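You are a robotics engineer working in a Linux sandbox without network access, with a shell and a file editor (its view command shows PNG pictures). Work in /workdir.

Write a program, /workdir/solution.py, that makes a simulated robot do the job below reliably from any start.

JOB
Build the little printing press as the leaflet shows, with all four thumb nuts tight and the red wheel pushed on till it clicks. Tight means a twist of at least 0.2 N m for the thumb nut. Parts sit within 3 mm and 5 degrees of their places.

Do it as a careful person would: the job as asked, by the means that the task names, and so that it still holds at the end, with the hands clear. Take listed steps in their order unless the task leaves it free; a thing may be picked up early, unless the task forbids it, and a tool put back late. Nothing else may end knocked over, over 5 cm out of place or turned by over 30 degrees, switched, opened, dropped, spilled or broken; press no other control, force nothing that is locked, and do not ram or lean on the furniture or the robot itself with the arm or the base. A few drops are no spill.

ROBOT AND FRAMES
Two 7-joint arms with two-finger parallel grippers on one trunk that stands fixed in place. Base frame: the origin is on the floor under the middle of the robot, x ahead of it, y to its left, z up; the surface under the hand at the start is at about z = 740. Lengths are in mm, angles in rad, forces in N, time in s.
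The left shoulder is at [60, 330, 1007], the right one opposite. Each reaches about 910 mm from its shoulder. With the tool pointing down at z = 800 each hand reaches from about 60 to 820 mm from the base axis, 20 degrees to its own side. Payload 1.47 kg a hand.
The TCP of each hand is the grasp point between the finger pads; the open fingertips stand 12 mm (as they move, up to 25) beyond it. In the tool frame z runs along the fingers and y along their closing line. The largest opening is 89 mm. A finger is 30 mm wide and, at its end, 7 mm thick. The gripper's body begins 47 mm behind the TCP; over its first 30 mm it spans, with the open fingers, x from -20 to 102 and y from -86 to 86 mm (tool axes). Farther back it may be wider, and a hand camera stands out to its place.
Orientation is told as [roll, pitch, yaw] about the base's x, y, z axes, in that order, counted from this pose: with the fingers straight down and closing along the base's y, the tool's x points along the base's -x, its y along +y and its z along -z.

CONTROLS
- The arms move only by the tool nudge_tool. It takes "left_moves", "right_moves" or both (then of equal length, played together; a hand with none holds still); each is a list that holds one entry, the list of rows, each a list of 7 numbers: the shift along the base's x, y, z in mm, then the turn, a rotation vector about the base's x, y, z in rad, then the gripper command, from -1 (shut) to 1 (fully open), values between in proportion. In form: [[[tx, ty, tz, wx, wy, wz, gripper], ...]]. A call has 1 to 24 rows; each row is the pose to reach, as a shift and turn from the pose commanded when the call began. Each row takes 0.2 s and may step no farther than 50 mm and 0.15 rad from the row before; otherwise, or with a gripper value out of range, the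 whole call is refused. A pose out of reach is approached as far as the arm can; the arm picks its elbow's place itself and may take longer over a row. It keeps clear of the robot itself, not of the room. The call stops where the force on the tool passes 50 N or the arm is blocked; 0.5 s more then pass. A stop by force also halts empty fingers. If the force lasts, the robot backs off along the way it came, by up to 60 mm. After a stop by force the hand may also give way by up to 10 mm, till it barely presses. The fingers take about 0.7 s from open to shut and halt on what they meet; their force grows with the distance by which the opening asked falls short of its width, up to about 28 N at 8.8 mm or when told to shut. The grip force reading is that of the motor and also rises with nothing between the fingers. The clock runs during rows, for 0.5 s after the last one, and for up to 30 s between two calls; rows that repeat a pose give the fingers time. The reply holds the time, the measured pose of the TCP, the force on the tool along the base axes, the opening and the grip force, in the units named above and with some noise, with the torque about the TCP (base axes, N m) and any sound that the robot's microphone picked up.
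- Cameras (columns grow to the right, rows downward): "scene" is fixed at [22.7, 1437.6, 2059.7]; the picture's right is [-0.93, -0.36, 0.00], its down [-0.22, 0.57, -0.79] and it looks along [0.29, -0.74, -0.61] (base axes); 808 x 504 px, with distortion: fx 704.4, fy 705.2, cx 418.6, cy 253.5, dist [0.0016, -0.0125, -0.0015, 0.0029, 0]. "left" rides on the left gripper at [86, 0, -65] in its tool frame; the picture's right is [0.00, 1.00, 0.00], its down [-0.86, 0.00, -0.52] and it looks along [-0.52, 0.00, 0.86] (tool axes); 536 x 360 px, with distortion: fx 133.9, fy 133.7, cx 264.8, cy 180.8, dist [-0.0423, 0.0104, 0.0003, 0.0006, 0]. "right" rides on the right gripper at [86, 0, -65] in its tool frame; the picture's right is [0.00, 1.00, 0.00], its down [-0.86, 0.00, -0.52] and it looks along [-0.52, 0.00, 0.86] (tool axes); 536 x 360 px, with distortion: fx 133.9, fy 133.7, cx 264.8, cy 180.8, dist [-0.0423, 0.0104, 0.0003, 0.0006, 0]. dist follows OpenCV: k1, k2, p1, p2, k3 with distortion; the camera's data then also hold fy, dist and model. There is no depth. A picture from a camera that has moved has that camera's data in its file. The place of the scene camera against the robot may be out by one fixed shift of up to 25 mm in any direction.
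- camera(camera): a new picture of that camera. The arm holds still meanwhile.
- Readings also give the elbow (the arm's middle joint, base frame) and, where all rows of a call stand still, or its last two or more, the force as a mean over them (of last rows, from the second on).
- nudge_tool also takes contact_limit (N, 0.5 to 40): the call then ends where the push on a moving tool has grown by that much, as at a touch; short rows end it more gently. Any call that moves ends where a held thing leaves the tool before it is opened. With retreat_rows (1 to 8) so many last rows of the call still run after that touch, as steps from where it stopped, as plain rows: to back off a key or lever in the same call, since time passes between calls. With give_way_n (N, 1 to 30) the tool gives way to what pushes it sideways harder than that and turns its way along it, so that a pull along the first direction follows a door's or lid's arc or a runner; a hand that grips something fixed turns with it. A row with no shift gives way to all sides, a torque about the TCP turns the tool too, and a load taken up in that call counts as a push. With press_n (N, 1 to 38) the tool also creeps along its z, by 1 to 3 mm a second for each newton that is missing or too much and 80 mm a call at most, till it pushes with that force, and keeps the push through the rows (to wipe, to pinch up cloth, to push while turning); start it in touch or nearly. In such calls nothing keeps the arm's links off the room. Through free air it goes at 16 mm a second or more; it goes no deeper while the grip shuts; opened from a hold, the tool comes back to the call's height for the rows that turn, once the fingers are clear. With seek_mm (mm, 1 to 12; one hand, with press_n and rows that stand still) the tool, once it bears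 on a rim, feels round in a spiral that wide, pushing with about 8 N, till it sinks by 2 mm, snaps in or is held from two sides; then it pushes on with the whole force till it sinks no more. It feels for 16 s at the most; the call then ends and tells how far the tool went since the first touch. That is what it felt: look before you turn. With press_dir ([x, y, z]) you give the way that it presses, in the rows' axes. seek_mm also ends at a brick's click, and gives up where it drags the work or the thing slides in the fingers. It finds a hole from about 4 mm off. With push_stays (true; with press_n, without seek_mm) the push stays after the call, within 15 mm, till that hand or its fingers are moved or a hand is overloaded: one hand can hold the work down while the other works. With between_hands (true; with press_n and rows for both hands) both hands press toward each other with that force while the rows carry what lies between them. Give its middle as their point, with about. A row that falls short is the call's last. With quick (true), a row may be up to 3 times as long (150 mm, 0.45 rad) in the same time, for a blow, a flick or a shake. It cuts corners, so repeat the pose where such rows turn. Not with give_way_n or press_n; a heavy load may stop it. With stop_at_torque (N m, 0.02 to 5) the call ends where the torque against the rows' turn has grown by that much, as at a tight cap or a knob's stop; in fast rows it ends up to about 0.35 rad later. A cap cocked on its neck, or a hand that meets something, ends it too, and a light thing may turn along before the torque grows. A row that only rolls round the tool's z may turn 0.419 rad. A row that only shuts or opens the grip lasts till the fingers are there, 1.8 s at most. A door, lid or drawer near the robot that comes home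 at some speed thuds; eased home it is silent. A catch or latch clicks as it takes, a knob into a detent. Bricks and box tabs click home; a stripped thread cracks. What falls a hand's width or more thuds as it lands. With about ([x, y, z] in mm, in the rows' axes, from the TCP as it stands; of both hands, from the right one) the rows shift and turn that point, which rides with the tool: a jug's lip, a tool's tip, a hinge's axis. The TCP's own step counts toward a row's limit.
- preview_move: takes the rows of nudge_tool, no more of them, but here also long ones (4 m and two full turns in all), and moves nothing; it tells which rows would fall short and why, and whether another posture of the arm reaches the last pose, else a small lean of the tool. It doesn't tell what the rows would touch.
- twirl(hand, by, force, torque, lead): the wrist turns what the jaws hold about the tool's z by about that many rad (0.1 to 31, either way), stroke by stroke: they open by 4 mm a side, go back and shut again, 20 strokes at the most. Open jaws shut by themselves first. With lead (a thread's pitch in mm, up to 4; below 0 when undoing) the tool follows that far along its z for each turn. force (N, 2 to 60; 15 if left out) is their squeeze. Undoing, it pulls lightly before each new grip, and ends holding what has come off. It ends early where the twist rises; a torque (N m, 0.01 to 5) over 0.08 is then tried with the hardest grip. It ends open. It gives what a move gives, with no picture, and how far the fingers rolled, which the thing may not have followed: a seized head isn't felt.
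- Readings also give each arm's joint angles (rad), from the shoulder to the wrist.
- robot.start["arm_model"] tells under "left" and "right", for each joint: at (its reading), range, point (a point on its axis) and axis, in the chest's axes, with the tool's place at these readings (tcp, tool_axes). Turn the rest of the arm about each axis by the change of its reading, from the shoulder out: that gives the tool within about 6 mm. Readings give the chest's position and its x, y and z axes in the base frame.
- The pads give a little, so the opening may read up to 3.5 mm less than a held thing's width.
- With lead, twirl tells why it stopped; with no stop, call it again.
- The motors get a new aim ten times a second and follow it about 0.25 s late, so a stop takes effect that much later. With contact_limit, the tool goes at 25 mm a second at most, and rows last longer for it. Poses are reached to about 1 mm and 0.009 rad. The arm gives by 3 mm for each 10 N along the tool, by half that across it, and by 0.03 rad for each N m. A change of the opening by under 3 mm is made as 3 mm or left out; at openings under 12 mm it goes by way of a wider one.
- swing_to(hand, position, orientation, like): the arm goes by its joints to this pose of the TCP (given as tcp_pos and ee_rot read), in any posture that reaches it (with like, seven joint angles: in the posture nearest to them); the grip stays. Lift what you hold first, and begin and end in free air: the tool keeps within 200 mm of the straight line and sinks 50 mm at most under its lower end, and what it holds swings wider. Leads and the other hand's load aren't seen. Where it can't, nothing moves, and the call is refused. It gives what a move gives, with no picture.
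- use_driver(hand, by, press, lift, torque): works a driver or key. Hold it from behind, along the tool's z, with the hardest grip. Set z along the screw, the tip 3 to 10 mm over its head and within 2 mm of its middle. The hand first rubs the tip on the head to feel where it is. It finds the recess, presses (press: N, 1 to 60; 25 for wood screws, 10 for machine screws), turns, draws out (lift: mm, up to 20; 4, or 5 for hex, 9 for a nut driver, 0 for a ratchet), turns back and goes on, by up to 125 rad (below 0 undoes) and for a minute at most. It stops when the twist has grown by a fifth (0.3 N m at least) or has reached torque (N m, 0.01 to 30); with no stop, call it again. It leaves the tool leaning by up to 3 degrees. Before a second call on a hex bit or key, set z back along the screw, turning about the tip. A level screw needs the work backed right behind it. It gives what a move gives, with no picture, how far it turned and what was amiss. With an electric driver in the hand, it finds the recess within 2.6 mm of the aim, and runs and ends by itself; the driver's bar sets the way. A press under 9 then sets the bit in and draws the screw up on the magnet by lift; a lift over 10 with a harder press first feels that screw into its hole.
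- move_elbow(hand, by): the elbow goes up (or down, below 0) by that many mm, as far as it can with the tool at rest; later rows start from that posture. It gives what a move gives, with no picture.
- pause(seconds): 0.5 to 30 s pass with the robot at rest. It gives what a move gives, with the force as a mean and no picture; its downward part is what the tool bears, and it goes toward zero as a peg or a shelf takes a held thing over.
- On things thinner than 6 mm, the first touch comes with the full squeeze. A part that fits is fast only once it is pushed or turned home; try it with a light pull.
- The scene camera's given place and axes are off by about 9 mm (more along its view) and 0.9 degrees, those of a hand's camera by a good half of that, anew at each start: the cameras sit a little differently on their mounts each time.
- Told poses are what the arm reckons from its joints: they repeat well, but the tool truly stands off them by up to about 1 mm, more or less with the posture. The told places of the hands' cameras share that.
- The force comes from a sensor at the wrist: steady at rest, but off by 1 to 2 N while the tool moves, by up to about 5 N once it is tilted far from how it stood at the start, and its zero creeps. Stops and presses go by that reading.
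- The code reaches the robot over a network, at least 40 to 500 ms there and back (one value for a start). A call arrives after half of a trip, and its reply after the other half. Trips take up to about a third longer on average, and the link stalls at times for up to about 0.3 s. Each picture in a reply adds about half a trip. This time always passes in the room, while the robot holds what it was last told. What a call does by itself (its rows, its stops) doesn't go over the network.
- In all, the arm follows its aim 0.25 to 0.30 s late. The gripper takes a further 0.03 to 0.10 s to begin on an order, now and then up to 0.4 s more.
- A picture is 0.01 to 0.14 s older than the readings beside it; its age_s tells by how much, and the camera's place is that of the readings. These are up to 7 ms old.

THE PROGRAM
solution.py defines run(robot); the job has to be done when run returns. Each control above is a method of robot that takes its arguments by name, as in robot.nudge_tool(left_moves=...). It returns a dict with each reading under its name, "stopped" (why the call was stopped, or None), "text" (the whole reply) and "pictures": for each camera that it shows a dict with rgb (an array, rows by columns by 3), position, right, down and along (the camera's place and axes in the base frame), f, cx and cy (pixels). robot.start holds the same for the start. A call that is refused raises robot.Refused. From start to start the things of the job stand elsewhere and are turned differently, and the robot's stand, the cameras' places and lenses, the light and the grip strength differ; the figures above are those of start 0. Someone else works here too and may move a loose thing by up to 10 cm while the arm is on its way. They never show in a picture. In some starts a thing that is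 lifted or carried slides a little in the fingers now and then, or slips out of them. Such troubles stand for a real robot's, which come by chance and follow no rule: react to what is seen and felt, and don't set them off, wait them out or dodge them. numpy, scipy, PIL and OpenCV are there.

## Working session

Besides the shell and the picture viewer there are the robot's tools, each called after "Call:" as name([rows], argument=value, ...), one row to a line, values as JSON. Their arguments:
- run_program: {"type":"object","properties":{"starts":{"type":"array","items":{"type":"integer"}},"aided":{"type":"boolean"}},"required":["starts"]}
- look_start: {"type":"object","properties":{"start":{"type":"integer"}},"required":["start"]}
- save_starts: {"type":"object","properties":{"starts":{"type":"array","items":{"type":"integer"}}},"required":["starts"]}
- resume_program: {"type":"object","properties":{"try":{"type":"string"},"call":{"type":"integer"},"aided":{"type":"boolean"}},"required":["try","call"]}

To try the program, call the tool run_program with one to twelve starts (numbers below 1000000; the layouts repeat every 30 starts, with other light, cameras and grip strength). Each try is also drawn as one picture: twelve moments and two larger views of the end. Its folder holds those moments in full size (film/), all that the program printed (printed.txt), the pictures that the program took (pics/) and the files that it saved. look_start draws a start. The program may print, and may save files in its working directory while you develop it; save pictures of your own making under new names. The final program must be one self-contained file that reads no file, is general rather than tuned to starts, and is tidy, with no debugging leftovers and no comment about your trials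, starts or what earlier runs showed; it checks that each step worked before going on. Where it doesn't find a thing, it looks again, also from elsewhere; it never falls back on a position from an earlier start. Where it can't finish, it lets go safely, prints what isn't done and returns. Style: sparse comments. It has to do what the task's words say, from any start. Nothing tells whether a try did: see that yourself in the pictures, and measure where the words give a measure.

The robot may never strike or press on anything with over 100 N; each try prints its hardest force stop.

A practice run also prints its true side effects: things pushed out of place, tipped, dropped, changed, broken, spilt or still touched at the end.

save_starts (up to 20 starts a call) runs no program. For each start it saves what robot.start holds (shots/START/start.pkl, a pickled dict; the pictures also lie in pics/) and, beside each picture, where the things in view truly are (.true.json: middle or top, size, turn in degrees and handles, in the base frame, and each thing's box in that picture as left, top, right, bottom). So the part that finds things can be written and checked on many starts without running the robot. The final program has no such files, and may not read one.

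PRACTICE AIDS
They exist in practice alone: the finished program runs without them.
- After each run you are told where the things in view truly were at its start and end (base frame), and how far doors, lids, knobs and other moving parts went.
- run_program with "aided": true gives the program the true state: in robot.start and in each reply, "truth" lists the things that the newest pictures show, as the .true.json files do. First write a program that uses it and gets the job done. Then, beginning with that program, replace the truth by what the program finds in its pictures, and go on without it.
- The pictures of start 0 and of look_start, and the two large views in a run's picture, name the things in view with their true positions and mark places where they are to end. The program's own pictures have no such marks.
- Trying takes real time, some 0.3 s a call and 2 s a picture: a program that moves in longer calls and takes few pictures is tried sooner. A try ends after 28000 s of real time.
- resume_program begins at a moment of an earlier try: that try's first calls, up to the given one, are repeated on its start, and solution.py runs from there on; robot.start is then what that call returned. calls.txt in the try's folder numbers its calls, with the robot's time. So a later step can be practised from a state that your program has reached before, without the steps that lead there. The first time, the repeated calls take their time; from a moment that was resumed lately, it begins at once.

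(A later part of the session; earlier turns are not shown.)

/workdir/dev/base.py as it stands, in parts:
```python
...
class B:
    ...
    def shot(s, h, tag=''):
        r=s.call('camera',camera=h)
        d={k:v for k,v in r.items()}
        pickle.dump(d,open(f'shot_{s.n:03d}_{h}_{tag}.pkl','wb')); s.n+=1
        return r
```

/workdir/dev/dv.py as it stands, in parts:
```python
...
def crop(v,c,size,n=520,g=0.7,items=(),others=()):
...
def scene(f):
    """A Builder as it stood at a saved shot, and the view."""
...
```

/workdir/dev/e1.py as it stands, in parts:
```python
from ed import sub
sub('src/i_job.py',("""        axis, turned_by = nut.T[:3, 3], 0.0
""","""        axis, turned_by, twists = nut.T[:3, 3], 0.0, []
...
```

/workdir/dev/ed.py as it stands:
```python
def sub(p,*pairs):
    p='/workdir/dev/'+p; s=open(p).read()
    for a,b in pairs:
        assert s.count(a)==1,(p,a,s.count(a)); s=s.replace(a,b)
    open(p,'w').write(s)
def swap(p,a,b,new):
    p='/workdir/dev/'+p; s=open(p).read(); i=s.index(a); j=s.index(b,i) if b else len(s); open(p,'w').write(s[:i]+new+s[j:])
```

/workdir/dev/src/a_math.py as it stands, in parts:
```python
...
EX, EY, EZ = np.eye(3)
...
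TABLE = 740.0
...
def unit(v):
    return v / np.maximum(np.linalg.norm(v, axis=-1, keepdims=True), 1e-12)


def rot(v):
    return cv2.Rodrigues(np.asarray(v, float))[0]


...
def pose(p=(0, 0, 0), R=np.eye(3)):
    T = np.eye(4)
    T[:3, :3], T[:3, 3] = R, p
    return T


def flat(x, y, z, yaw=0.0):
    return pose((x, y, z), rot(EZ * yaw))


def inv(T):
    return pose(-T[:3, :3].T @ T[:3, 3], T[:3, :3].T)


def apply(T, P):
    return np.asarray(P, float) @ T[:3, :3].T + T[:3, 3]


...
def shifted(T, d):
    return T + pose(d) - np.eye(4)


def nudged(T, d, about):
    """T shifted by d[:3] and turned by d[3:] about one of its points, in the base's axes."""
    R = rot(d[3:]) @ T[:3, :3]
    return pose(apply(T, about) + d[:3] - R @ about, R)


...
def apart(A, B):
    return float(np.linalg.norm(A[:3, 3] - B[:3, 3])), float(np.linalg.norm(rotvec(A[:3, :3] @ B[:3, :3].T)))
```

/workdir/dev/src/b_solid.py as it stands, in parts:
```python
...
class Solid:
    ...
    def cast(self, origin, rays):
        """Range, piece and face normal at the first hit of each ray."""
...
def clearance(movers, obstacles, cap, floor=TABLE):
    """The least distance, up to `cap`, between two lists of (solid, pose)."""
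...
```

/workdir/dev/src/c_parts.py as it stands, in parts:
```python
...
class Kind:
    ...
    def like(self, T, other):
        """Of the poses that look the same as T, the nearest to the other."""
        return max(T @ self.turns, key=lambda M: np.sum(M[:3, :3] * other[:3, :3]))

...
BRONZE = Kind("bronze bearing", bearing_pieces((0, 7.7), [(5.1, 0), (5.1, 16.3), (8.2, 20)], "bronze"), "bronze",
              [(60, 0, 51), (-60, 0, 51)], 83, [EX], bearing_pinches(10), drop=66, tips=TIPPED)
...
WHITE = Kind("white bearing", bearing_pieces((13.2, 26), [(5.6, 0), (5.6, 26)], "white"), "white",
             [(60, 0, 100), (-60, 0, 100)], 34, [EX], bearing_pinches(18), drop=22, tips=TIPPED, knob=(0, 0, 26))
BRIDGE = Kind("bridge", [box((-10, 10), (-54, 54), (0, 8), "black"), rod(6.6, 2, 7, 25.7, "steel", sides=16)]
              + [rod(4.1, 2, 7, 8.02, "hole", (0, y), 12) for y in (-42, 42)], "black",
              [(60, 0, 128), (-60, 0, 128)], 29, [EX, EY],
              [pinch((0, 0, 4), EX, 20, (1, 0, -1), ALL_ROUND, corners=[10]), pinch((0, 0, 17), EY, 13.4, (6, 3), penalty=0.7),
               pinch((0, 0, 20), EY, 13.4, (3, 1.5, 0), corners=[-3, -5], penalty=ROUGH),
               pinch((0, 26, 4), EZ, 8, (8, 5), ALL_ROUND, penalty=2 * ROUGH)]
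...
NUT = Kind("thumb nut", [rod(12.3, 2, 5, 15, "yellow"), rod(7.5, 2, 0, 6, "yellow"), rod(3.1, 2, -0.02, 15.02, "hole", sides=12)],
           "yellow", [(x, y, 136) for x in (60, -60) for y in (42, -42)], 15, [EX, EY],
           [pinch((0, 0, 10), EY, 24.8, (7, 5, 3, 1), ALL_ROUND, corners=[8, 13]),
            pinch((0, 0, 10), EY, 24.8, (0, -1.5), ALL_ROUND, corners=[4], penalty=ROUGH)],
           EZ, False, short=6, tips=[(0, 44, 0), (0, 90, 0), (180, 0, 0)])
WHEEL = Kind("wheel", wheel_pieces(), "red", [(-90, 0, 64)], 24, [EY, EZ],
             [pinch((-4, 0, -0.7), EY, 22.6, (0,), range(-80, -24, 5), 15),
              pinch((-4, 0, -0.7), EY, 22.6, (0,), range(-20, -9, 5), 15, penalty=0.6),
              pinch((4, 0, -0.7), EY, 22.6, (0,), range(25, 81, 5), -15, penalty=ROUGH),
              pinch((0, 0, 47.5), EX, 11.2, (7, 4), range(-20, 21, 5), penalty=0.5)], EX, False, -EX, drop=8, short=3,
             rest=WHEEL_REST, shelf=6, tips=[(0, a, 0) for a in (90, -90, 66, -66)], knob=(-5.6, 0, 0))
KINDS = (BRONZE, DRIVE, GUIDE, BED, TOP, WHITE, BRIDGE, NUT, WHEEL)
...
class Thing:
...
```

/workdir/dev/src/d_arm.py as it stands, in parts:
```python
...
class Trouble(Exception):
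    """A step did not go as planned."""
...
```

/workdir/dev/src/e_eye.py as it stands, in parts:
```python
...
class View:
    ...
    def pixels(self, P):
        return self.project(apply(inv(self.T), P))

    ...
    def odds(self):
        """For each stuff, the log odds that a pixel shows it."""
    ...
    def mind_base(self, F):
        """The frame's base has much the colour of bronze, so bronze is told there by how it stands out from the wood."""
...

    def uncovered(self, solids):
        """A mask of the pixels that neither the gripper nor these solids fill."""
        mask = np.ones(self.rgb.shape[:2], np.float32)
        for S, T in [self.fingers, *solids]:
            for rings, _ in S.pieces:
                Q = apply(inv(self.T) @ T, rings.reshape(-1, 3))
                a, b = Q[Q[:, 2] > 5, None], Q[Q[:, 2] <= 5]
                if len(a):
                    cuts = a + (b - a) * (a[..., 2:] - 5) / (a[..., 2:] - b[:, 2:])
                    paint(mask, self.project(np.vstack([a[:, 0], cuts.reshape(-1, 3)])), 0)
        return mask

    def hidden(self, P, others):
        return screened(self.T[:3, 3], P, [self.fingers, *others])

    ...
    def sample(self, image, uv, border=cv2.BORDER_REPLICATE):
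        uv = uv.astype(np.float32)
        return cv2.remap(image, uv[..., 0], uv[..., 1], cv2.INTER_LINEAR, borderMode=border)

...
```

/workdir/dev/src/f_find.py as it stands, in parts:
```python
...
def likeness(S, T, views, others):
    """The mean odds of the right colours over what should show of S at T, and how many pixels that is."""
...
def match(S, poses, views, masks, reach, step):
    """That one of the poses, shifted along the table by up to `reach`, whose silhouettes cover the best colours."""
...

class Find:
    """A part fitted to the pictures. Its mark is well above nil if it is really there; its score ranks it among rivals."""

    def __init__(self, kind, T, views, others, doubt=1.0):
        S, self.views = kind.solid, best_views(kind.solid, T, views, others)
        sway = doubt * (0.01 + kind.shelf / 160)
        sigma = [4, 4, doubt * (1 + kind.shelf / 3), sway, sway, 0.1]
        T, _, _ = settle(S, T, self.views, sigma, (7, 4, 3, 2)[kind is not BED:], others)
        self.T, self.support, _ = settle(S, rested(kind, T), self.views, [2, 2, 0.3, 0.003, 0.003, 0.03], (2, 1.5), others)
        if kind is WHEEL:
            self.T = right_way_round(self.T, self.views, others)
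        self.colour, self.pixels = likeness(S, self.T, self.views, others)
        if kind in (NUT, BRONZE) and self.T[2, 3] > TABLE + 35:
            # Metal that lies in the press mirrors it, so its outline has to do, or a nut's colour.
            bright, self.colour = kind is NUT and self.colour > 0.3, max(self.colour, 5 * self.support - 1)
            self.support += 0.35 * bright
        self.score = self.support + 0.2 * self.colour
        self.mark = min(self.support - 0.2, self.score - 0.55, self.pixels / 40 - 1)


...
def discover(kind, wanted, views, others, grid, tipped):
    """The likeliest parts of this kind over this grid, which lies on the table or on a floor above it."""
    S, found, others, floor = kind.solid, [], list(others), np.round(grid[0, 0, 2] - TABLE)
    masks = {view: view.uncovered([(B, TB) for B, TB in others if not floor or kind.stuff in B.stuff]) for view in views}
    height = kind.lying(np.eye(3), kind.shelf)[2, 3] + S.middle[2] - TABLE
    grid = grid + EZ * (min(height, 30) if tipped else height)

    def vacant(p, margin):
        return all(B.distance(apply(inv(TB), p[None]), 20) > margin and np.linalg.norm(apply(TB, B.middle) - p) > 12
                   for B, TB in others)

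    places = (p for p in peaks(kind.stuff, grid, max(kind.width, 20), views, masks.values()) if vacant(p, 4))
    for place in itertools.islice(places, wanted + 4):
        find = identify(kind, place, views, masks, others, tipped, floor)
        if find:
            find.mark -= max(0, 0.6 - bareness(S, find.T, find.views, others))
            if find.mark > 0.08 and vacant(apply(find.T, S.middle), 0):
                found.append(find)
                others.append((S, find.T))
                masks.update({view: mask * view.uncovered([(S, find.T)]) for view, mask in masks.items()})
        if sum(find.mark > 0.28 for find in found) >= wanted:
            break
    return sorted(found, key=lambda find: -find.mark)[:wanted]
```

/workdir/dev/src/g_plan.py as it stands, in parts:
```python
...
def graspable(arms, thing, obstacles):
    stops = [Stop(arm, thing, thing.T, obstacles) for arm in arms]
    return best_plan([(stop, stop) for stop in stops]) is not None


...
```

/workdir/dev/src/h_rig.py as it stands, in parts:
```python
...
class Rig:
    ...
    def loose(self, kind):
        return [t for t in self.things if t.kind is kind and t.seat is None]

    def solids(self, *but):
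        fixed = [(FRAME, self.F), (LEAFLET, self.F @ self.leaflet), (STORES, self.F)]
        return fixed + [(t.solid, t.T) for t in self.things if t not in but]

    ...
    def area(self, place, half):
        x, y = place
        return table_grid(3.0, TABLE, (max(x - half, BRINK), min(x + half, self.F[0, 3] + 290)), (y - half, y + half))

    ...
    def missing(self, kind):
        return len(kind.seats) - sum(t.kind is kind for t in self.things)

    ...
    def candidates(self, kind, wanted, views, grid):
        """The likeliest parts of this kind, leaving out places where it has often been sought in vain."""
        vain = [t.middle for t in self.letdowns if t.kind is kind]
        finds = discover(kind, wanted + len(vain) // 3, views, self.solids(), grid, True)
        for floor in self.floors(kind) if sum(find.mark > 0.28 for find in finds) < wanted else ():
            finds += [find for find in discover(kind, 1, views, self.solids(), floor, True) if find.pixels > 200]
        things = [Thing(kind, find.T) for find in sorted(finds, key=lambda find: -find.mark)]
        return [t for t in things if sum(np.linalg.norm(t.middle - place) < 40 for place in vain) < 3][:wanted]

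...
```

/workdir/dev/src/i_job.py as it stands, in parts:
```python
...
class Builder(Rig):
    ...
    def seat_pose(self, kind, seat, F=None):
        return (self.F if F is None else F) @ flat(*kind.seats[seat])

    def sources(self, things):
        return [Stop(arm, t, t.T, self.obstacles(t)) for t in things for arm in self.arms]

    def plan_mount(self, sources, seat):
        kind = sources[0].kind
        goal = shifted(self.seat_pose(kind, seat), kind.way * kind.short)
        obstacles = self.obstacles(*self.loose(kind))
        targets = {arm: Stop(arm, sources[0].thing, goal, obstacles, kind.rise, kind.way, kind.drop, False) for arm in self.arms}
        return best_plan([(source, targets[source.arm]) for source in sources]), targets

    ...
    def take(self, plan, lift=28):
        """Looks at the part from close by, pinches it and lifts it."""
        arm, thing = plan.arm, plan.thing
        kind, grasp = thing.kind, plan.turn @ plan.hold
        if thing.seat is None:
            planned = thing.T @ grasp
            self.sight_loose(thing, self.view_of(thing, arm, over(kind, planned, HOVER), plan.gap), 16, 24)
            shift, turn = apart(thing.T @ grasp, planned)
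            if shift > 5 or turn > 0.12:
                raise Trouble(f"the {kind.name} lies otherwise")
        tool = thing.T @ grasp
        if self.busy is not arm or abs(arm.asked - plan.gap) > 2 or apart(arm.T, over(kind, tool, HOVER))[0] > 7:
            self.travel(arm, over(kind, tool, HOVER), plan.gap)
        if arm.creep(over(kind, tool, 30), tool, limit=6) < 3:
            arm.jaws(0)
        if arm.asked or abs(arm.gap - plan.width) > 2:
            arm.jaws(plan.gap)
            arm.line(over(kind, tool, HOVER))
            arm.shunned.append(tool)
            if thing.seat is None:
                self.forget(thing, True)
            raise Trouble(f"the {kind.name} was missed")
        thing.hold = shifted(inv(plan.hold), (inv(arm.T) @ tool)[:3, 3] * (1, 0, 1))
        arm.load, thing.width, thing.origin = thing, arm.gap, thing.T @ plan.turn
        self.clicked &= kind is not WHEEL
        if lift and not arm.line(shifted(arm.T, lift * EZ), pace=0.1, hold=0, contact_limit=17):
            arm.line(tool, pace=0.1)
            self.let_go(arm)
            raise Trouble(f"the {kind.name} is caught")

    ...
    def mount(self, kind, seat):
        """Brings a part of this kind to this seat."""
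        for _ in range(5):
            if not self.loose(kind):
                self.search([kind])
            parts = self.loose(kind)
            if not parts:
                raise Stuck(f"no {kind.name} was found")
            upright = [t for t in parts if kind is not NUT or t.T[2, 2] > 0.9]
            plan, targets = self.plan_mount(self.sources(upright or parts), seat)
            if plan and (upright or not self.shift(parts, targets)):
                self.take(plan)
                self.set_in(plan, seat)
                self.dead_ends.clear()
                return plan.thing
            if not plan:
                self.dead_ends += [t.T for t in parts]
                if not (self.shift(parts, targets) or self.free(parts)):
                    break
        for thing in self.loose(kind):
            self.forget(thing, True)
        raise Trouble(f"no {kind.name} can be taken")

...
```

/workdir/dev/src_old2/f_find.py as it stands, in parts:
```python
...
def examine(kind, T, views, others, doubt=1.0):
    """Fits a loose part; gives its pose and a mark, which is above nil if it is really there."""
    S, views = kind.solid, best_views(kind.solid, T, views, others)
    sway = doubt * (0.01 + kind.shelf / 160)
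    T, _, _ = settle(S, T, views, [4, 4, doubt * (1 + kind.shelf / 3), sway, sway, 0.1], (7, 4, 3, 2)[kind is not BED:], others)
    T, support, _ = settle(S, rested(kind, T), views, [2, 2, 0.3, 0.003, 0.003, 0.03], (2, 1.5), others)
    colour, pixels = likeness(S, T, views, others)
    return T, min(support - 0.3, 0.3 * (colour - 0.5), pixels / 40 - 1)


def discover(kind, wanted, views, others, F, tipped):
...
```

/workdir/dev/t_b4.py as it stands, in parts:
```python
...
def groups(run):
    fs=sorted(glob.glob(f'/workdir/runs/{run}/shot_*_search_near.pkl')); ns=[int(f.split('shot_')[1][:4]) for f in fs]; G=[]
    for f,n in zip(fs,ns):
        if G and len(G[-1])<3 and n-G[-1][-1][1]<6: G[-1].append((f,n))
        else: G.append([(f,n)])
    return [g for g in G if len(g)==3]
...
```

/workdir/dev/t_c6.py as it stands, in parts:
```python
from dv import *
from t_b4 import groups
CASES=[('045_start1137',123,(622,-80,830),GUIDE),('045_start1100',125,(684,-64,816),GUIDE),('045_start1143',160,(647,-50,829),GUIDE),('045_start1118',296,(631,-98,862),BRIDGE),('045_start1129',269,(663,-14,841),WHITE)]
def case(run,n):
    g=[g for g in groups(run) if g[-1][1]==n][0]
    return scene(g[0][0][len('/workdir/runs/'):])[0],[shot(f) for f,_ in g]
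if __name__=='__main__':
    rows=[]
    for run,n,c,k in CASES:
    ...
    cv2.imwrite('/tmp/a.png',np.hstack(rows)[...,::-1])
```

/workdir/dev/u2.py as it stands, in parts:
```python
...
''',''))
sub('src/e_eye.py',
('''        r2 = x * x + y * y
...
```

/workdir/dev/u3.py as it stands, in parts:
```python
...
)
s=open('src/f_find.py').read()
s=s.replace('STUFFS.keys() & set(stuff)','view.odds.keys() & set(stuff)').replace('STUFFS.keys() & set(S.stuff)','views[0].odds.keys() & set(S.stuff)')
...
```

View /tmp/a.png

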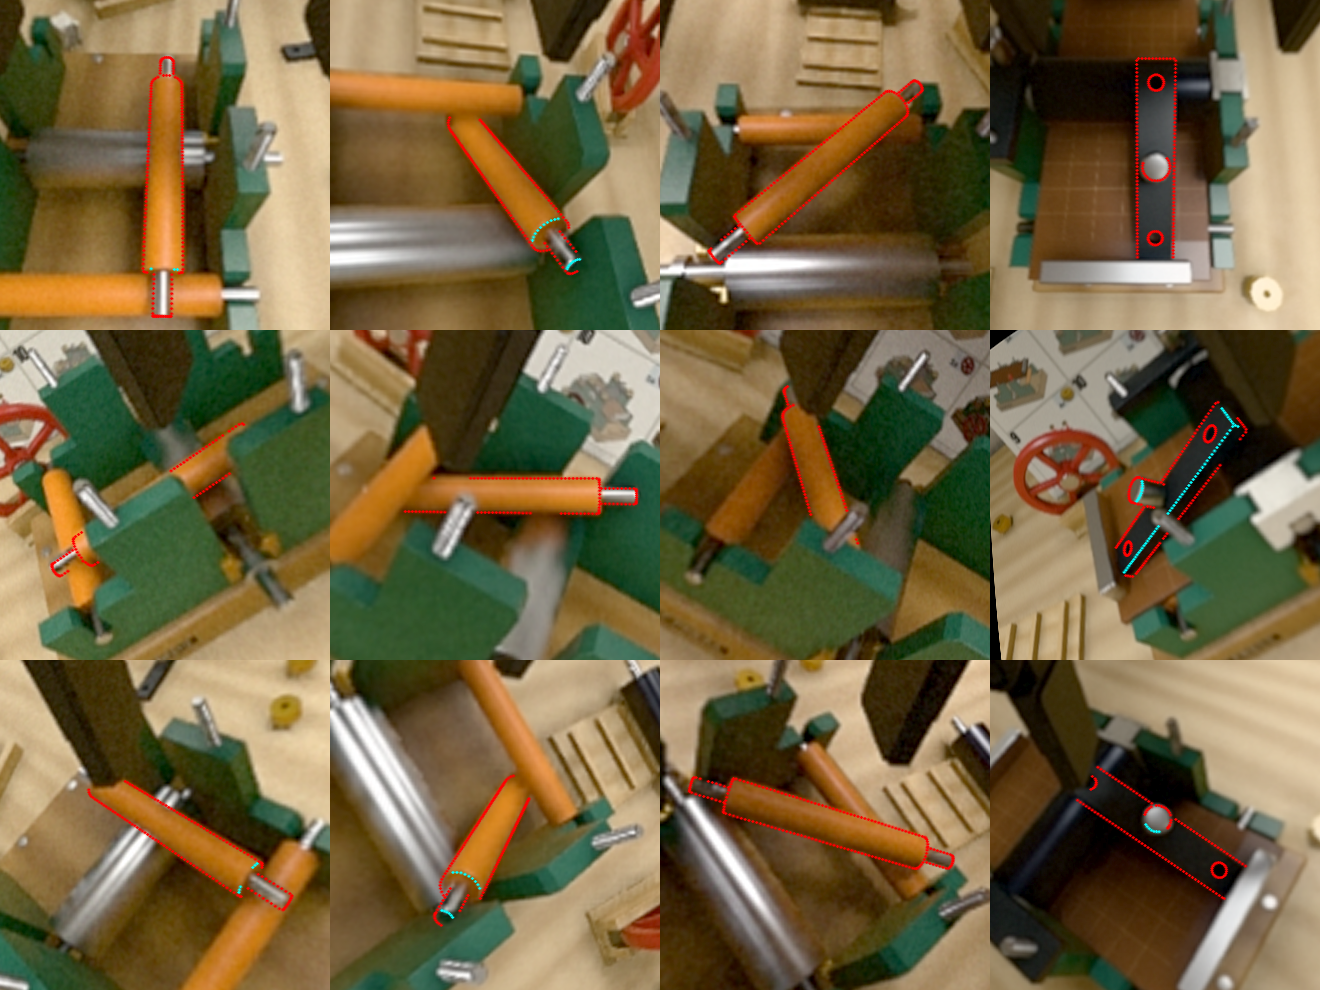

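```bash
cd /workdir/dev; export OMP_NUM_THREADS=1 OPENBLAS_NUM_THREADS=1; cat > /tmp/e.py <<'E'
import sys; sys.path.insert(0,'/workdir/dev')
from ed import *
sub('src/f_find.py',('''class Find:
''','''def overturned(T):
    return nudged(T, np.r_[0, 0, 0, np.pi * T[:3, 0]], WHITE.solid.middle)


def right_way_up(T, views, others):
    """A white bearing's pose T, turned over if each of its faces then comes out in a more even shade."""
    S, votes, weights = WHITE.solid, [], []
    centre, line = apply(T, S.middle), np.linspace(-S.radius, S.radius, 48)
    for view in views:
        eye = view.T[:3, 3]
        across = unit(np.cross(centre - eye, view.T[:3, 1]))
        grid = (centre + line[:, None, None] * across + line[:, None] * unit(np.cross(centre - eye, across))).reshape(-1, 3)
        density, faces, near = view.density(centre[None])[0] + 1e-3, [], np.inf
        for M in (T, overturned(T)):
            origin, rays = apply(inv(M), eye), unit(grid - eye) @ M[:3, :3]
            reach, piece, normal = S.cast(origin, rays)
            plane = np.sum(normal * (origin + rays * np.minimum(reach, 1e4)[:, None] + (100, 300, 900)), 1)
            faces.append(np.round(plane).reshape(48, 48) * (piece >= 0).reshape(48, 48))
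            near = np.minimum(near, reach)
        shown = np.isfinite(near)
        shown[shown] = ~view.hidden(eye + unit(grid - eye)[shown] * near[shown, None], others)
        shade, misfits = np.sqrt(view.sample(view.rgb, view.pixels(grid[None]))[0][shown]), []
        for face in faces if shown.any() else ():
            A = np.array([cv2.GaussianBlur(np.float32(face == f), (0, 0), 0.9 / density ** 0.5).ravel()[shown] for f in np.unique(face)]).T
            misfits.append(np.sum((A @ np.linalg.lstsq(A, shade, rcond=None)[0] - shade) ** 2) + 1e-3)
        votes.append(np.log(misfits[1] / misfits[0]) if misfits else 0)
        weights.append(density * shown.sum() + 1e-6)
    return T if np.average(votes, weights=weights) > -0.2 * T[2, 2] else overturned(T)


class Find:
'''))
open('/workdir/dev/src/f_find.py','a').write('''

def perched(kind, F, views, others):
    """The fits of a part that may have fallen on the press, to rest there at any height and slant, or in a seat."""
    S, views = kind.solid, [view for view in views if np.linalg.norm((view.tool - F)[:2, 3]) < 230][:3]
    if len(views) < 2:
        return []
    masks = [view.uncovered([(B, TB) for B, TB in others if kind.stuff in B.stuff]) for view in views]
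    turns = [rot(EZ * yaw) @ rot(np.cross(EZ, lie[:, np.argmax(S.high - S.low)]) * slant) @ lie
             for lie in kind.lies[:3] for slant in (0, 0.25, 0.5)[:1 + 2 * (S.radius > 40)] for yaw in np.arange(30) * np.pi / 15]
    rough = [match(S, [pose(F[:3, 3] + z * EZ - R @ S.middle, R) for R in turns], views, masks, 120, max(S.radius / 18, 2))
             for z in range(55, 160, 13)]
    rough += [T for T in (F @ flat(*seat) for seat in kind.seats) if clearance([(S, T)], others, 0) > -3]

    def merit(T):
        return np.prod(likeness(S, T, views, others)) * (1 + 0.03 * min(clearance([(S, T)], others, 0) + 1, 0))

    finds, moves = [], np.vstack([np.eye(6), -np.eye(6)]) / np.repeat([1, 0.6 * S.radius], 3)
    for T in sorted(rough, key=merit)[-2:]:
        best = merit(T)
        for step, move in itertools.product((6, 6, 3, 3, 1.5, 1.5) * int(best > 0), moves):
            best, T = max((best, T), (merit(M := nudged(T, step * move, S.middle)), M), key=lambda pair: pair[0])
        finds += [Find(kind, T, views, others, 2 if kind.rest else 10)] if best > 200 else []
    finds = [find for find in finds if find.mark > 0.08 and abs(clearance([(S, find.T)], others, 9)) < 4]
    return sorted(finds, key=lambda find: -find.score)[:1]
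''')
sub('src/h_rig.py',('''        things = [Thing(kind, find.T) for find in sorted(finds, key=lambda find: -find.mark)]
''','''        if sum(find.mark > 0.4 for find in finds) < wanted and not (kind is NUT and self.missing(BRONZE)):
            finds += perched(kind, self.F, views, self.solids())
        things = []
        for find in sorted(finds, key=lambda find: -find.mark):
            if clearance([(kind.solid, find.T)], [(t.solid, t.T) for t in things], 0, 0) > -3:
                things.append(Thing(kind, right_way_up(find.T, find.views, self.solids()) if kind is WHITE else find.T))
'''))
sub('src/i_job.py',('''            upright = [t for t in parts if kind is not NUT or t.T[2, 2] > 0.9]
''','''            parts = [t for t in parts if np.linalg.norm(t.middle - apply(goal, kind.solid.middle)) < 35] or parts
            if np.all(np.less(apart(kind.like(parts[0].T, goal), goal), (2.5, 0.08))):
                parts[0].T, parts[0].seat = goal, seat
                return parts[0]
            upright = [t for t in parts if kind is not NUT or t.T[2, 2] > 0.9]
'''),('''        """Brings a part of this kind to this seat."""
''','''        """Brings a part of this kind to this seat; one that lies there already comes first."""
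        goal = self.entry(kind, seat)
'''),('''    def sources(self, things):''','''    def entry(self, kind, seat):
        return shifted(self.seat_pose(kind, seat), kind.way * kind.short)

    def sources(self, things):'''),('''        goal = shifted(self.seat_pose(kind, seat), kind.way * kind.short)
        obstacles = self.obstacles(*self.loose(kind))
''','''        goal, obstacles = self.entry(kind, seat), self.obstacles(*self.loose(kind))
'''),('''            arm.shunned.append(tool)
            raise Trouble(f"the {kind.name} does not go home")
''','''            arm.shunned.append(tool)
            if kind is WHITE and left > 9:
                # It stands on the axle with its closed end.
                thing.T, thing.seat = overturned(shifted(home, 13 * EZ)), None
            raise Trouble(f"the {kind.name} does not go home")
'''))
E
python /tmp/e.py; cat > t_c8.py <<'E'
from t_c6 import *
for run,n,c,k in CASES+[('045_start1126',292,(615,50,841),WHITE),('045_start1126',319,(632,55,841),WHITE)]:
    B,V=case(run,n); t0=time.time(); ts=B.candidates(k,1,V,B.area(np.array(c[:2]),300))
    print(run,round(time.time()-t0,1),[((t.middle-c).round(),np.degrees(np.arccos(t.T[2,2])).round()) for t in ts],[(round(f.mark,2),(apply(f.T,k.solid.middle)-c).round()) for f in perched(k,B.F,V,B.solids())], [graspable(B.arms,t,B.obstacles(t)) for t in ts])
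E
python t_c8.py
```

```text
045_start1137 3.3 [(array([ 27.,  60., -17.]), np.float64(28.0))] [(0.61, array([ 27.,  60., -17.]))] [False]
045_start1100 2.9 [(array([-33.,  44.,  -5.]), np.float64(14.0))] [(0.45, array([-33.,  44.,  -5.]))] [False]
045_start1143 4.2 [(array([  4.,  32., -15.]), np.float64(20.0))] [(0.55, array([  4.,  32., -15.]))] [False]
045_start1118 13.8 [(array([-0., -1., -1.]), np.float64(24.0))] [(0.13, array([-0., -1., -1.]))] [True]
045_start1129 5.2 [(array([-5.,  1.,  7.]), np.float64(99.0))] [] [False]
045_start1126 3.7 [(array([ 0.,  1., -0.]), np.float64(180.0))] [] [False]
045_start1126 1.9 [(array([-0.,  1., -0.]), np.float64(180.0))] [] [True]
```

```bash
cd /workdir/dev; export OMP_NUM_THREADS=1 OPENBLAS_NUM_THREADS=1; cat > /tmp/e.py <<'E'
import sys; sys.path.insert(0,'/workdir/dev')
from ed import *
sub('src/f_find.py',('''    rough += [T for T in (F @ flat(*seat) for seat in kind.seats) if clearance([(S, T)], others, 0) > -3]

    def merit(T):
        return np.prod(likeness(S, T, views, others)) * (1 + 0.03 * min(clearance([(S, T)], others, 0) + 1, 0))
''','''    rough += [F @ flat(*seat) for seat in kind.seats]

    def merit(T):
        if any(B is S and apart(T, TB)[0] < 12 for B, TB in others):
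            return 0
        return np.prod(likeness(S, T, views, others)) * (1 + 0.03 * min(clearance([(S, T)], others, 0) + 1, 0))
'''))
E
python /tmp/e.py; python t_c8.py; cat > t_c9.py <<'E'
from t_c6 import *
run,n,c,k=CASES[4]
B,V=case(run,n); O=B.solids()
for yaw in (0,10,-10):
  T=flat(663,-14,828,np.radians(yaw)); f=Find(k,T,V,O); print(f.T[:3,3],f.support,f.colour,f.pixels,f.mark,clearance([(k.solid,f.T)],O,9),len(f.views))
t=B.candidates(k,1,V,B.area(np.array(c[:2]),300))[0]; g=Find(k,t.T,V,O,0.1); print(g.support,g.colour,g.pixels,g.mark,clearance([(k.solid,g.T)],O,9))
print([(x.kind.name,x.T[:3,3]) for x in B.things])
cv2.imwrite('/tmp/a.png',np.vstack([np.hstack([crop(v,c,80,330,items=[(k.solid,T)],others=O) for v in V]) for T in (f.T,t.T)])[...,::-1])
E
python t_c9.py
```

```text
045_start1137 3.2 [(array([-0.,  0., -1.]), np.float64(30.0))] [(0.32, array([-0.,  0., -1.]))] [True]
045_start1100 2.8 [(array([ 2., -1., -2.]), np.float64(28.0))] [(0.38, array([ 2., -1., -2.]))] [False]
045_start1143 3.6 [(array([ 1.,  2., -0.]), np.float64(12.0))] [(0.4, array([ 1.,  2., -0.]))] [True]
045_start1118 13.1 [(array([-0., -1., -1.]), np.float64(24.0))] [(0.13, array([-0., -1., -1.]))] [True]
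045_start1129 5.4 [(array([-5.,  1.,  7.]), np.float64(99.0))] [] [False]
045_start1126 3.6 [(array([ 0.,  1., -0.]), np.float64(180.0))] [] [False]
045_start1126 1.7 [(array([-0.,  1., -0.]), np.float64(180.0))] [] [True]
[663.25 -14.47 827.95] 0.7692565369977421 2.4144366639688317 698.1269078399173 0.569256536997742 -0.037041399312572665 2
[663.3  -14.75 828.16] 0.7806982505925953 2.388288472748974 746.0272844441764 0.5806982505925953 0.17777222392104797 3
[663.25 -14.48 827.95] 0.7667278362249564 2.4130833454691207 698.1081885546491 0.5667278362249564 -0.039888787277657656 2
0.469015795840638 1.789015816921866 1019.4362507759664 0.269015795840638 -3.7815266510860113
[('wheel', array([810.97,  53.64, 797.24])), ('bed', array([700.32, -48.63, 821.93])), ('top roller', array([695.55, -50.12, 847.93])), ('guide roller', array([ 700.19, -129.83,  812.93])), ('drive roller', array([700.3 , -49.83, 803.93])), ('bridge', array([529.88, -64.47, 740.14])), ('bridge', array([ 510.14, -377.61,  740.37])), ('white bearing', array([760.34, -49.91, 839.86])), ('thumb nut', array([544.24, 288.53, 739.87])), ('thumb nut', array([777.44, 315.84, 739.86])), ('thumb nut', array([495.12, 261.27, 739.96])), ('bronze bearing', array([760.28, -49.92, 790.86])), ('bronze bearing', array([640.28, -49.74, 791.  ])), ('guide roller', array([700.43,  30.17, 812.92]))]
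```

View /tmp/a.png

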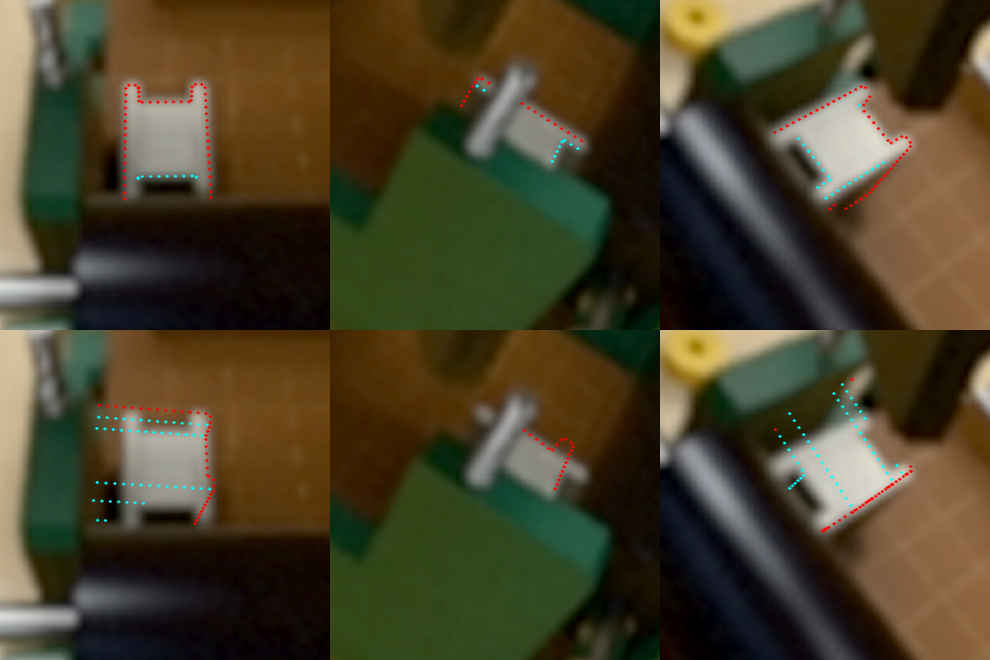

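```bash
cd /workdir/dev; export OMP_NUM_THREADS=1 OPENBLAS_NUM_THREADS=1; cat > /tmp/e.py <<'E'
import sys; sys.path.insert(0,'/workdir/dev')
from ed import *
sub('src/e_eye.py',('''    def uncovered(self, solids):
        """A mask of the pixels that neither the gripper nor these solids fill."""
''','''    def uncovered(self, solids, above=0, like=None):
        """A mask of the pixels that neither the gripper nor these solids fill, as far as they are `above` or of `like` stuff."""
'''),('''            for rings, _ in S.pieces:
                Q = apply(inv(self.T) @ T, rings.reshape(-1, 3))
                a, b = Q[Q[:, 2] > 5, None], Q[Q[:, 2] <= 5]
                if len(a):
''','''            for rings, stuff in S.pieces:
                P, low = apply(T, rings.reshape(-1, 3)), above * (stuff != like)
                Q = apply(inv(self.T), np.maximum(P, (-np.inf, -np.inf, low)))
                a, b = Q[Q[:, 2] > 5, None], Q[Q[:, 2] <= 5]
                if len(a) and P[:, 2].max() > low:
'''))
sub('src/f_find.py',('''    masks = {view: view.uncovered([(B, TB) for B, TB in others if not floor or kind.stuff in B.stuff]) for view in views}
''','''    masks = {view: view.uncovered(others, floor and TABLE + floor + 20, kind.stuff) for view in views}
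'''),('''    masks = [view.uncovered([(B, TB) for B, TB in others if kind.stuff in B.stuff]) for view in views]
    turns''','''    turns'''),('''    rough = [match(S, [pose(F[:3, 3] + z * EZ - R @ S.middle, R) for R in turns], views, masks, 120, max(S.radius / 18, 2))
             for z in range(55, 160, 13)]
    rough += [F @ flat(*seat) for seat in kind.seats]
''','''    rough = [F @ flat(*seat) for seat in kind.seats]
    for centre in (F[:3, 3] + z * EZ for z in range(50, 160, 13)):
        masks = [view.uncovered(others, centre[2] + 10, kind.stuff) for view in views]
        rough.append(match(S, [pose(centre - R @ S.middle, R) for R in turns], views, masks, 120, max(S.radius / 18, 2)))
'''))
E
python /tmp/e.py; python t_c8.py; cat t_w.py | head -20; ls -t t_b*.py | head -5; cat t_b12.py
```

```text
045_start1137 3.6 [(array([ 0.,  2., -0.]), np.float64(21.0))] [(0.28, array([ 0.,  2., -0.]))] [True]
045_start1100 2.8 [(array([ 2., -1., -1.]), np.float64(28.0))] [(0.37, array([ 2., -1., -1.]))] [False]
045_start1143 3.0 [(array([ 1.,  2., -0.]), np.float64(12.0))] [(0.4, array([ 1.,  2., -0.]))] [True]
045_start1118 10.5 [] [] []
045_start1129 2.3 [(array([ 0., -0., -0.]), np.float64(0.0))] [] [False]
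045_start1126 4.0 [(array([ 0.,  1., -0.]), np.float64(180.0))] [(0.1, array([-2.,  2.,  4.]))] [False]
045_start1126 1.4 [(array([-0.,  1., -0.]), np.float64(180.0))] [(0.4, array([-0.,  1., -0.]))] [True]
from dv import *
def views_of(run,lo,hi,mounts):
    V=[]
    for f in sorted(glob.glob(f'/workdir/runs/{run}/shot_*.pkl')):
        n=int(f.split('shot_')[1][:4])
        if lo<=n<=hi:
            v=shot(f); v.arm.mount=mounts[HANDS.index(v.arm.hand)]; V.append(v)
    return V
if __name__=='__main__':
    B=state('026_start79/state_0029'); V=views_of('026_start79',0,29,[a.mount for a in B.arms])
    others=[(FRAME,B.F),(BACKDROP,B.F)]+[(t.solid,t.T) for t in B.things if t.kind in BOLD_FIRST[:6]]
    masks={v:v.uncovered(others) for v in V}
    for p in itertools.islice(peaks('white',B.area(B.F[:2,3],690)+13*EZ,20,V,masks.values()),8):
        f=identify(WHITE,p,V,masks,others,False)
        print(p,f.T[:3,3].round(),'sup %.2f col %.2f px %d mark %.2f bare %.2f'%(f.support,f.colour,f.pixels,f.mark,bareness(WHITE.solid,f.T,f.views,others)),round(BACKDROP.distances(apply(inv(B.F),p[None]))[0]))
    ims=[]
    for c in ((872,-204,753),(550,-488,753)):
        for v in sorted(V,key=lambda v:-v.density(np.array([c],float))[0])[:2]: ims.append(crop(v,c,220,330))
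    cv2.imwrite('/workdir/pics/a.png',np.hstack(ims)[...,::-1])
t_b12.py
t_b11.py
t_b10.py
t_b9.py
t_b8.py
from t_b4 import *
run='044_start1143'
g=groups(run)[1]
B,a,v=scene(g[0][0][len('/workdir/runs/'):]); V=[shot(f) for f,n in g]
for v in V: v.mind_base(B.F)
print([(t.kind.name,t.middle.round(),t.seat) for t in B.things if t.kind is BRONZE or np.linalg.norm(t.middle[:2]-(650,-18))<100])
for grid in (B.area(vec(651,-18),300),B.floors(BRONZE)[0]):
    print([(apply(f.T,BRONZE.solid.middle).round(),f"m{f.mark:.2f} s{f.support:.2f} c{f.colour:.1f} px{f.pixels:.0f}") for f in discover(BRONZE,1,V,B.solids(),grid,True)])
print([t.middle for t in B.candidates(BRONZE,1,V,B.area(vec(651,-18),300))])
p=vec(644,-23,789)
for S,T in B.solids(): 
    d=S.distance(apply(inv(T),p[None]),20)
    if d<20: print(S.low,S.high,d,np.linalg.norm(apply(T,S.middle)-p))
```

```bash
cd /workdir/dev; export OMP_NUM_THREADS=1 OPENBLAS_NUM_THREADS=1; cat > t_c10.py <<'E'
from t_c6 import *
import dv
run,n,c,k=CASES[3]
B,V=case(run,n); O=B.solids()
_F=Find.__init__
def fi(self,kind,T,*a):
    _F(self,kind,T,*a); print((apply(T,kind.solid.middle)-c).round(),np.degrees(np.arccos(T[2,2])).round(),'->',(apply(self.T,kind.solid.middle)-c).round(),np.degrees(np.arccos(self.T[2,2])).round(),'%.2f %.2f %d'%(self.support,self.colour,self.pixels),round(clearance([(k.solid,self.T)],O,9),1))
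Find.__init__=fi
_m=dv.match
def m(S,*a):
    T=_m(S,*a); print('rough',(apply(T,S.middle)-c).round(),np.degrees(np.arccos(T[2,2])).round(),np.round(likeness(S,T,V,O),1),round(clearance([(k.solid,T)],O,9),1)); return T
dv.match=m
perched(k,B.F,V,O)
ims=[]
for v in V:
    rgb=v.rgb; v.rgb=np.dstack([np.clip(v.odds[s]/6+0.5,0,1) for s in ('black','rubber','steel')]).astype(np.float32); ims.append(crop(v,c,170,400,g=1)); v.rgb=rgb
cv2.imwrite('/tmp/a.png',np.hstack(ims)[...,::-1])
E
python t_c10.py
```

```text
rough [ 85.   2. -72.] 90.0 [1.5 8.6] -12.0
rough [ -6. -39. -59.] 90.0 [ 2.  96.9] -12.5
rough [-12. -39. -46.] 101.0 [  1.6 174.2] -13.9
rough [ -3. -11. -33.] 101.0 [   2.1 2148. ] -13.2
rough [  0. -11. -20.] 0.0 [   2.  2494.9] -9.1
rough [ 0.  2. -7.] 14.0 [   2.3 3187.4] -12.7
rough [-3. -1.  6.] 29.0 [   1.7 4169.3] 2.8
rough [ 22. -39.  19.] 0.0 [   1.2 4303.6] -3.8
rough [ 16. -33.  32.] 0.0 [   0.9 4827.6] 5.1
[ 22. -32.  22.] 7.0 -> [ 21. -32.  21.] 9.0 0.06 1.16 4929 -2.2
[-1.  0.  6.] 38.0 -> [-1.  2.  6.] 38.0 0.18 2.16 4528 -2.3
```

View /tmp/a.png

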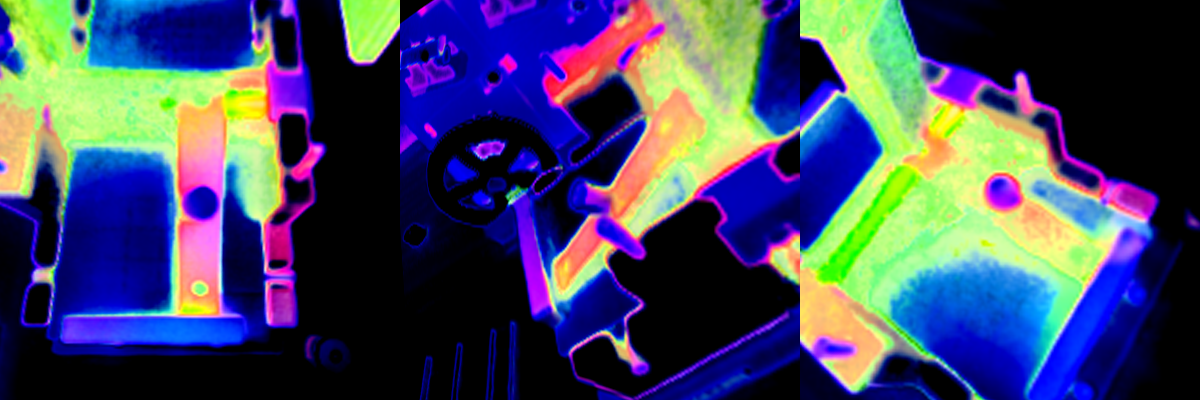

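```bash
cd /workdir/dev; export OMP_NUM_THREADS=1 OPENBLAS_NUM_THREADS=1; cat > /tmp/e.py <<'E'
import sys; sys.path.insert(0,'/workdir/dev')
from ed import *
sub('src/f_find.py',('''        if any(B is S and apart(T, TB)[0] < 12 for B, TB in others):
            return 0
        return np.prod(likeness(S, T, views, others)) * (1 + 0.03 * min(clearance([(S, T)], others, 0) + 1, 0))
''','''        colour, pixels = likeness(S, T, views, others)
        taken = any(B is S and apart(T, TB)[0] < 12 for B, TB in others)
        return max(colour, 0) ** 3 * pixels * (1 + 0.03 * min(clearance([(S, T)], others, 0) + 1, 0)) * (not taken)
'''),('if best > 200 else','if best > 400 else'),('[-2:]:\n        best','[-3:]:\n        best'))
E
python /tmp/e.py; python t_c10.py | tail -3;  python t_c8.py
```

```text
[ -3.  -5. -20.] 18.0 -> [ -4.  -6. -22.] 17.0 0.23 2.18 2942 -4.0
[-1.  0.  3.] 31.0 -> [-0. -1. -0.] 24.0 0.32 2.45 3935 -0.2
[ 0.  0. -1.] 24.0 -> [-0. -1. -0.] 24.0 0.32 2.46 3916 -0.1
045_start1137 4.4 [(array([-0.,  0., -1.]), np.float64(21.0))] [(0.33, array([-0.,  0., -1.]))] [True]
045_start1100 3.8 [(array([ 2., -1., -1.]), np.float64(29.0))] [(0.38, array([ 2., -1., -1.]))] [False]
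045_start1143 3.8 [(array([ 1.,  2., -0.]), np.float64(12.0))] [(0.4, array([ 1.,  2., -0.]))] [True]
045_start1118 10.2 [(array([-0., -1., -0.]), np.float64(24.0))] [(0.12, array([-0., -1., -0.]))] [True]
045_start1129 2.3 [(array([ 0., -0., -0.]), np.float64(0.0))] [] [False]
045_start1126 4.7 [(array([ 0.,  1., -0.]), np.float64(180.0))] [(0.27, array([-2.,  5., -4.]))] [False]
045_start1126 1.4 [(array([-0.,  1., -0.]), np.float64(180.0))] [(0.4, array([-0.,  1., -0.]))] [True]
```

```bash
cd /workdir/dev; export OMP_NUM_THREADS=1 OPENBLAS_NUM_THREADS=1; cat > t_c11.py <<'E'
from t_c6 import *
part=int(sys.argv[1]); n=0
for run in sorted(r.split('/')[-1] for r in glob.glob('/workdir/runs/0[34]*')):
    if run<'036' or run[:3] in ('043','044'): continue
    seen=0
    for g in groups(run):
        B=scene(g[0][0][len('/workdir/runs/'):])[0]; V=[shot(f) for f,_ in g]
        if sum(np.linalg.norm((v.tool-B.F)[:2,3])<230 for v in V)<2 or seen>=1: continue
        seen+=1; n+=1
        if n%2!=part: continue
        ks=[k for k in KINDS if B.missing(k) or any(t.kind is k and t.seat is None for t in B.things)]
        ks=[k for k in KINDS if B.missing(k)]+[k for k in ks if not B.missing(k)][:3]
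        t0=time.time(); out=[]
        for k in ks:
            if k is BRONZE:
                for v in V: v.mind_base(B.F)
            out+=[(k.name,bool(B.missing(k)),round(f.mark,2),apply(inv(B.F),apply(f.T,k.solid.middle)).round()) for f in perched(k,B.F,V,B.solids())]
        print(run,g[0][1],[k.name[:5] for k in ks],round(time.time()-t0),out,flush=True)
E
(timeout 560 python t_c11.py 0 > o0.txt &) ; timeout 560 python t_c11.py 1 > o1.txt; sleep 5; cat o0.txt o1.txt | sort | cut -c1-220
```

```text
036_start1051 65 ['bronz', 'drive', 'guide', 'bed'] 12 []
036_start1059 41 ['white', 'bronz', 'drive', 'guide'] 13 []
036_start1067 612 ['wheel'] 12 [('wheel', True, 0.22, array([-12.,  89., 110.]))]
037_start1100 34 ['bronz', 'drive', 'guide', 'bed'] 11 []
037_start1103 356 ['thumb', 'wheel'] 10 []
037_start1106 37 ['bronz', 'drive', 'guide', 'bed'] 11 []
037_start1107 526 ['wheel'] 10 []
040_start1111 61 ['thumb', 'bronz', 'drive', 'guide'] 11 []
040_start1113 503 ['thumb', 'wheel'] 10 []
040_start1115 55 ['bronz', 'drive', 'guide', 'bed'] 10 []
040_start1116 37 ['bronz', 'drive', 'guide', 'bed'] 12 []
040_start1119 623 ['wheel'] 7 []
040_start1120 313 ['thumb', 'wheel'] 12 []
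041_start1124 35 ['bridg', 'bronz', 'drive', 'guide'] 16 []
041_start1125 70 ['bronz', 'drive', 'guide', 'bed'] 12 []
041_start1129 138 ['guide', 'bed', 'top r', 'white'] 9 []
041_start1133 420 ['thumb', 'wheel'] 10 []
042_start1135 290 ['bridg', 'thumb', 'wheel'] 13 [('bridge', True, 0.14, array([ 19., -26., 163.]))]
042_start1137 37 ['bronz', 'drive', 'guide', 'bed'] 10 [('bronze bearing', True, 0.37, array([-10., -47.,  48.]))]
042_start1140 78 ['bronz', 'drive', 'guide', 'bed'] 10 []
042_start1141 38 ['thumb', 'bronz', 'drive', 'guide'] 5 []
045_start1098 117 ['guide', 'bronz', 'drive', 'bed'] 10 []
045_start1100 119 ['guide', 'bed', 'top r', 'white'] 11 [('guide roller', True, 0.38, array([36., 35., 75.]))]
045_start1118 113 ['guide', 'bed', 'top r', 'white'] 9 []
045_start1122 111 ['guide', 'bed', 'top r', 'white'] 12 []
045_start1126 140 ['guide', 'bed', 'top r', 'white'] 11 [('guide roller', True, 0.35, array([30., 90., 47.]))]
045_start1129 110 ['guide', 'bed', 'top r', 'white'] 11 [('guide roller', True, 0.36, array([-0., 98., 48.]))]
045_start1137 117 ['guide', 'bed', 'top r', 'white'] 11 [('guide roller', True, 0.33, array([-28.,  20.,  89.]))]
045_start1143 156 ['guide', 'bed', 'top r', 'white'] 14 [('guide roller', True, 0.4, array([-2., 51., 89.]))]
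```

```bash
cd /workdir/dev; export OMP_NUM_THREADS=1 OPENBLAS_NUM_THREADS=1; cat > t_c12.py <<'E'
from t_c6 import *
ims=[]
for run,n,k in (('036_start1067',612,WHEEL),('042_start1135',290,BRIDGE)):
    g=[g for g in groups(run) if g[0][1]==n][0]
    B=scene(g[0][0][len('/workdir/runs/'):])[0]; V=[shot(f) for f,_ in g]
    f=perched(k,B.F,V,B.solids())[0]; print(f.support,f.colour,f.pixels,[t.middle for t in B.candidates(k,1,V,B.area(V[0].tool[:2,3],300))])
    ims.append(np.hstack([crop(v,apply(f.T,k.solid.middle),200,400,items=[(k.solid,f.T)],others=B.solids()) for v in V]))
cv2.imwrite('/tmp/a.png',np.vstack(ims)[...,::-1])
E
python t_c12.py; awk '$1>=280 && $1<=310' ../runs/042_start1135/log.txt | cut -c1-200;  awk '$1>=600 && $1<=640' ../runs/036_start1067/log.txt | cut -c1-200
```

```text
0.42066843166685974 2.6406276347945514 6158.587844241654 [array([638.17,  38.57, 850.44])]
0.3429048825424943 1.8445549492592954 2001.289355922635 [array([ 589.88, -222.32,  752.5 ])]
 280    732 frame [-0.2 -0.1 -0.1]
 280    732 gauge [ 0.6 -0.8 -0. ] 0.57 2.4 
 280    732 mount bridge 1
 280    732   take <right bridge@[ 602. -270.  753.] w20.0 gap44 d0 [   0.   -0. -103.]->[  0.   0. -90.]>
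 283    740     examine 0.43 [ 0.1  0.1  0.1  0.   0.  -0. ] 
 284    746     creep [-0.1 -0.3  0.5] [-0.2  0.1  0.2] 
 286    750     held gap 20.0 
 286    750   set_in <right bridge@[ 602. -270.  753.] w20.0 gap44 d0 [   0.   -0. -103.]->[  0.   0. -90.]> 1
 287    753     .. nudge_tool stop= stopped in row 10 (right hand): the held thing left the tool; the commanded pose is now the measured one heard= thud  [('right', array([ 597., -179.,  955.]), array
 287    753     !! Trouble the bridge slipped
 287    753 forget bridge@[ 597. -179.  939.]
 287    753 search_near [ 597. -179.]
 294    766   near [ 597. -179.] ['bridge@[ 590. -222.  753.] lie0 '] missing []
 294    766 mount bridge 1
 294    766   take <right bridge@[ 590. -222.  753.] w20.0 gap44 d0 [-0. -0. 82.]->[  0.   0. -90.]>
 297    775     examine 0.51 [ 0.5 -0.6  0.3  0.   0.   0.1] 
 298    781     creep [-0.2  0.3  0.2] [ 0.  -0.2  0.2] 
 300    785     held gap 20.0 
 300    785   set_in <right bridge@[ 590. -223.  753.] w20.0 gap44 d0 [ 0. -0. 83.]->[  0.   0. -90.]> 1
 304    798     load 0.63 [-1.1 -0.3  0.6  0.  -0.3  0.1] 
 304    798     frame [-0.   0.2 -0.1]
 307    805     creep [0.6 0.2 0.6] [0.3 0.4 2.6] 
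 310    810 frame [-0.   0.1  0.1]
 310    810 gauge [ 0.7 -0.3 -1.5] 0.73 2.4 
 310    810 mount thumb nut 0
 310    810   take <left thumb nut@[510. 133. 747.] w24.8 gap49 d0 [ -4.  -2. 116.]->[ -2.  -5. 156.]>
 601   1709   tight
 601   1709 mount wheel 0
 601   1709   take <left wheel@[793. 136. 797.] w22.6 gap47 d0 [  10.  -23. -156.]->[  0. -25. 180.]>
 604   1714     examine 0.32 [-0.4  0.1  0.5  0.   0.   0.4] 
 605   1720     creep [0.2 0.2 0.1] [ 0.  -0.1  0.1] 
 607   1723     held gap 24.0 
 607   1723   set_in <left wheel@[793. 136. 798.] w22.6 gap47 d0 [  11.  -23. -155.]->[  0. -25. 180.]> 0
 609   1728     .. nudge_tool stop= stopped in row 12 (left hand): the held thing left the tool; the commanded pose is now the measured one heard= None  [('left', array([611.,  21., 992.]), array([ 0.
 609   1728     !! Trouble the wheel slipped
 609   1728 forget wheel@[638.  26. 975.]
 609   1728 search_near [638.  26.]
 616   1742   near [638.  26.] [] missing ['wheel']
 616   1742 mount wheel 0
 616   1742   search
 630   1799     swing left
```

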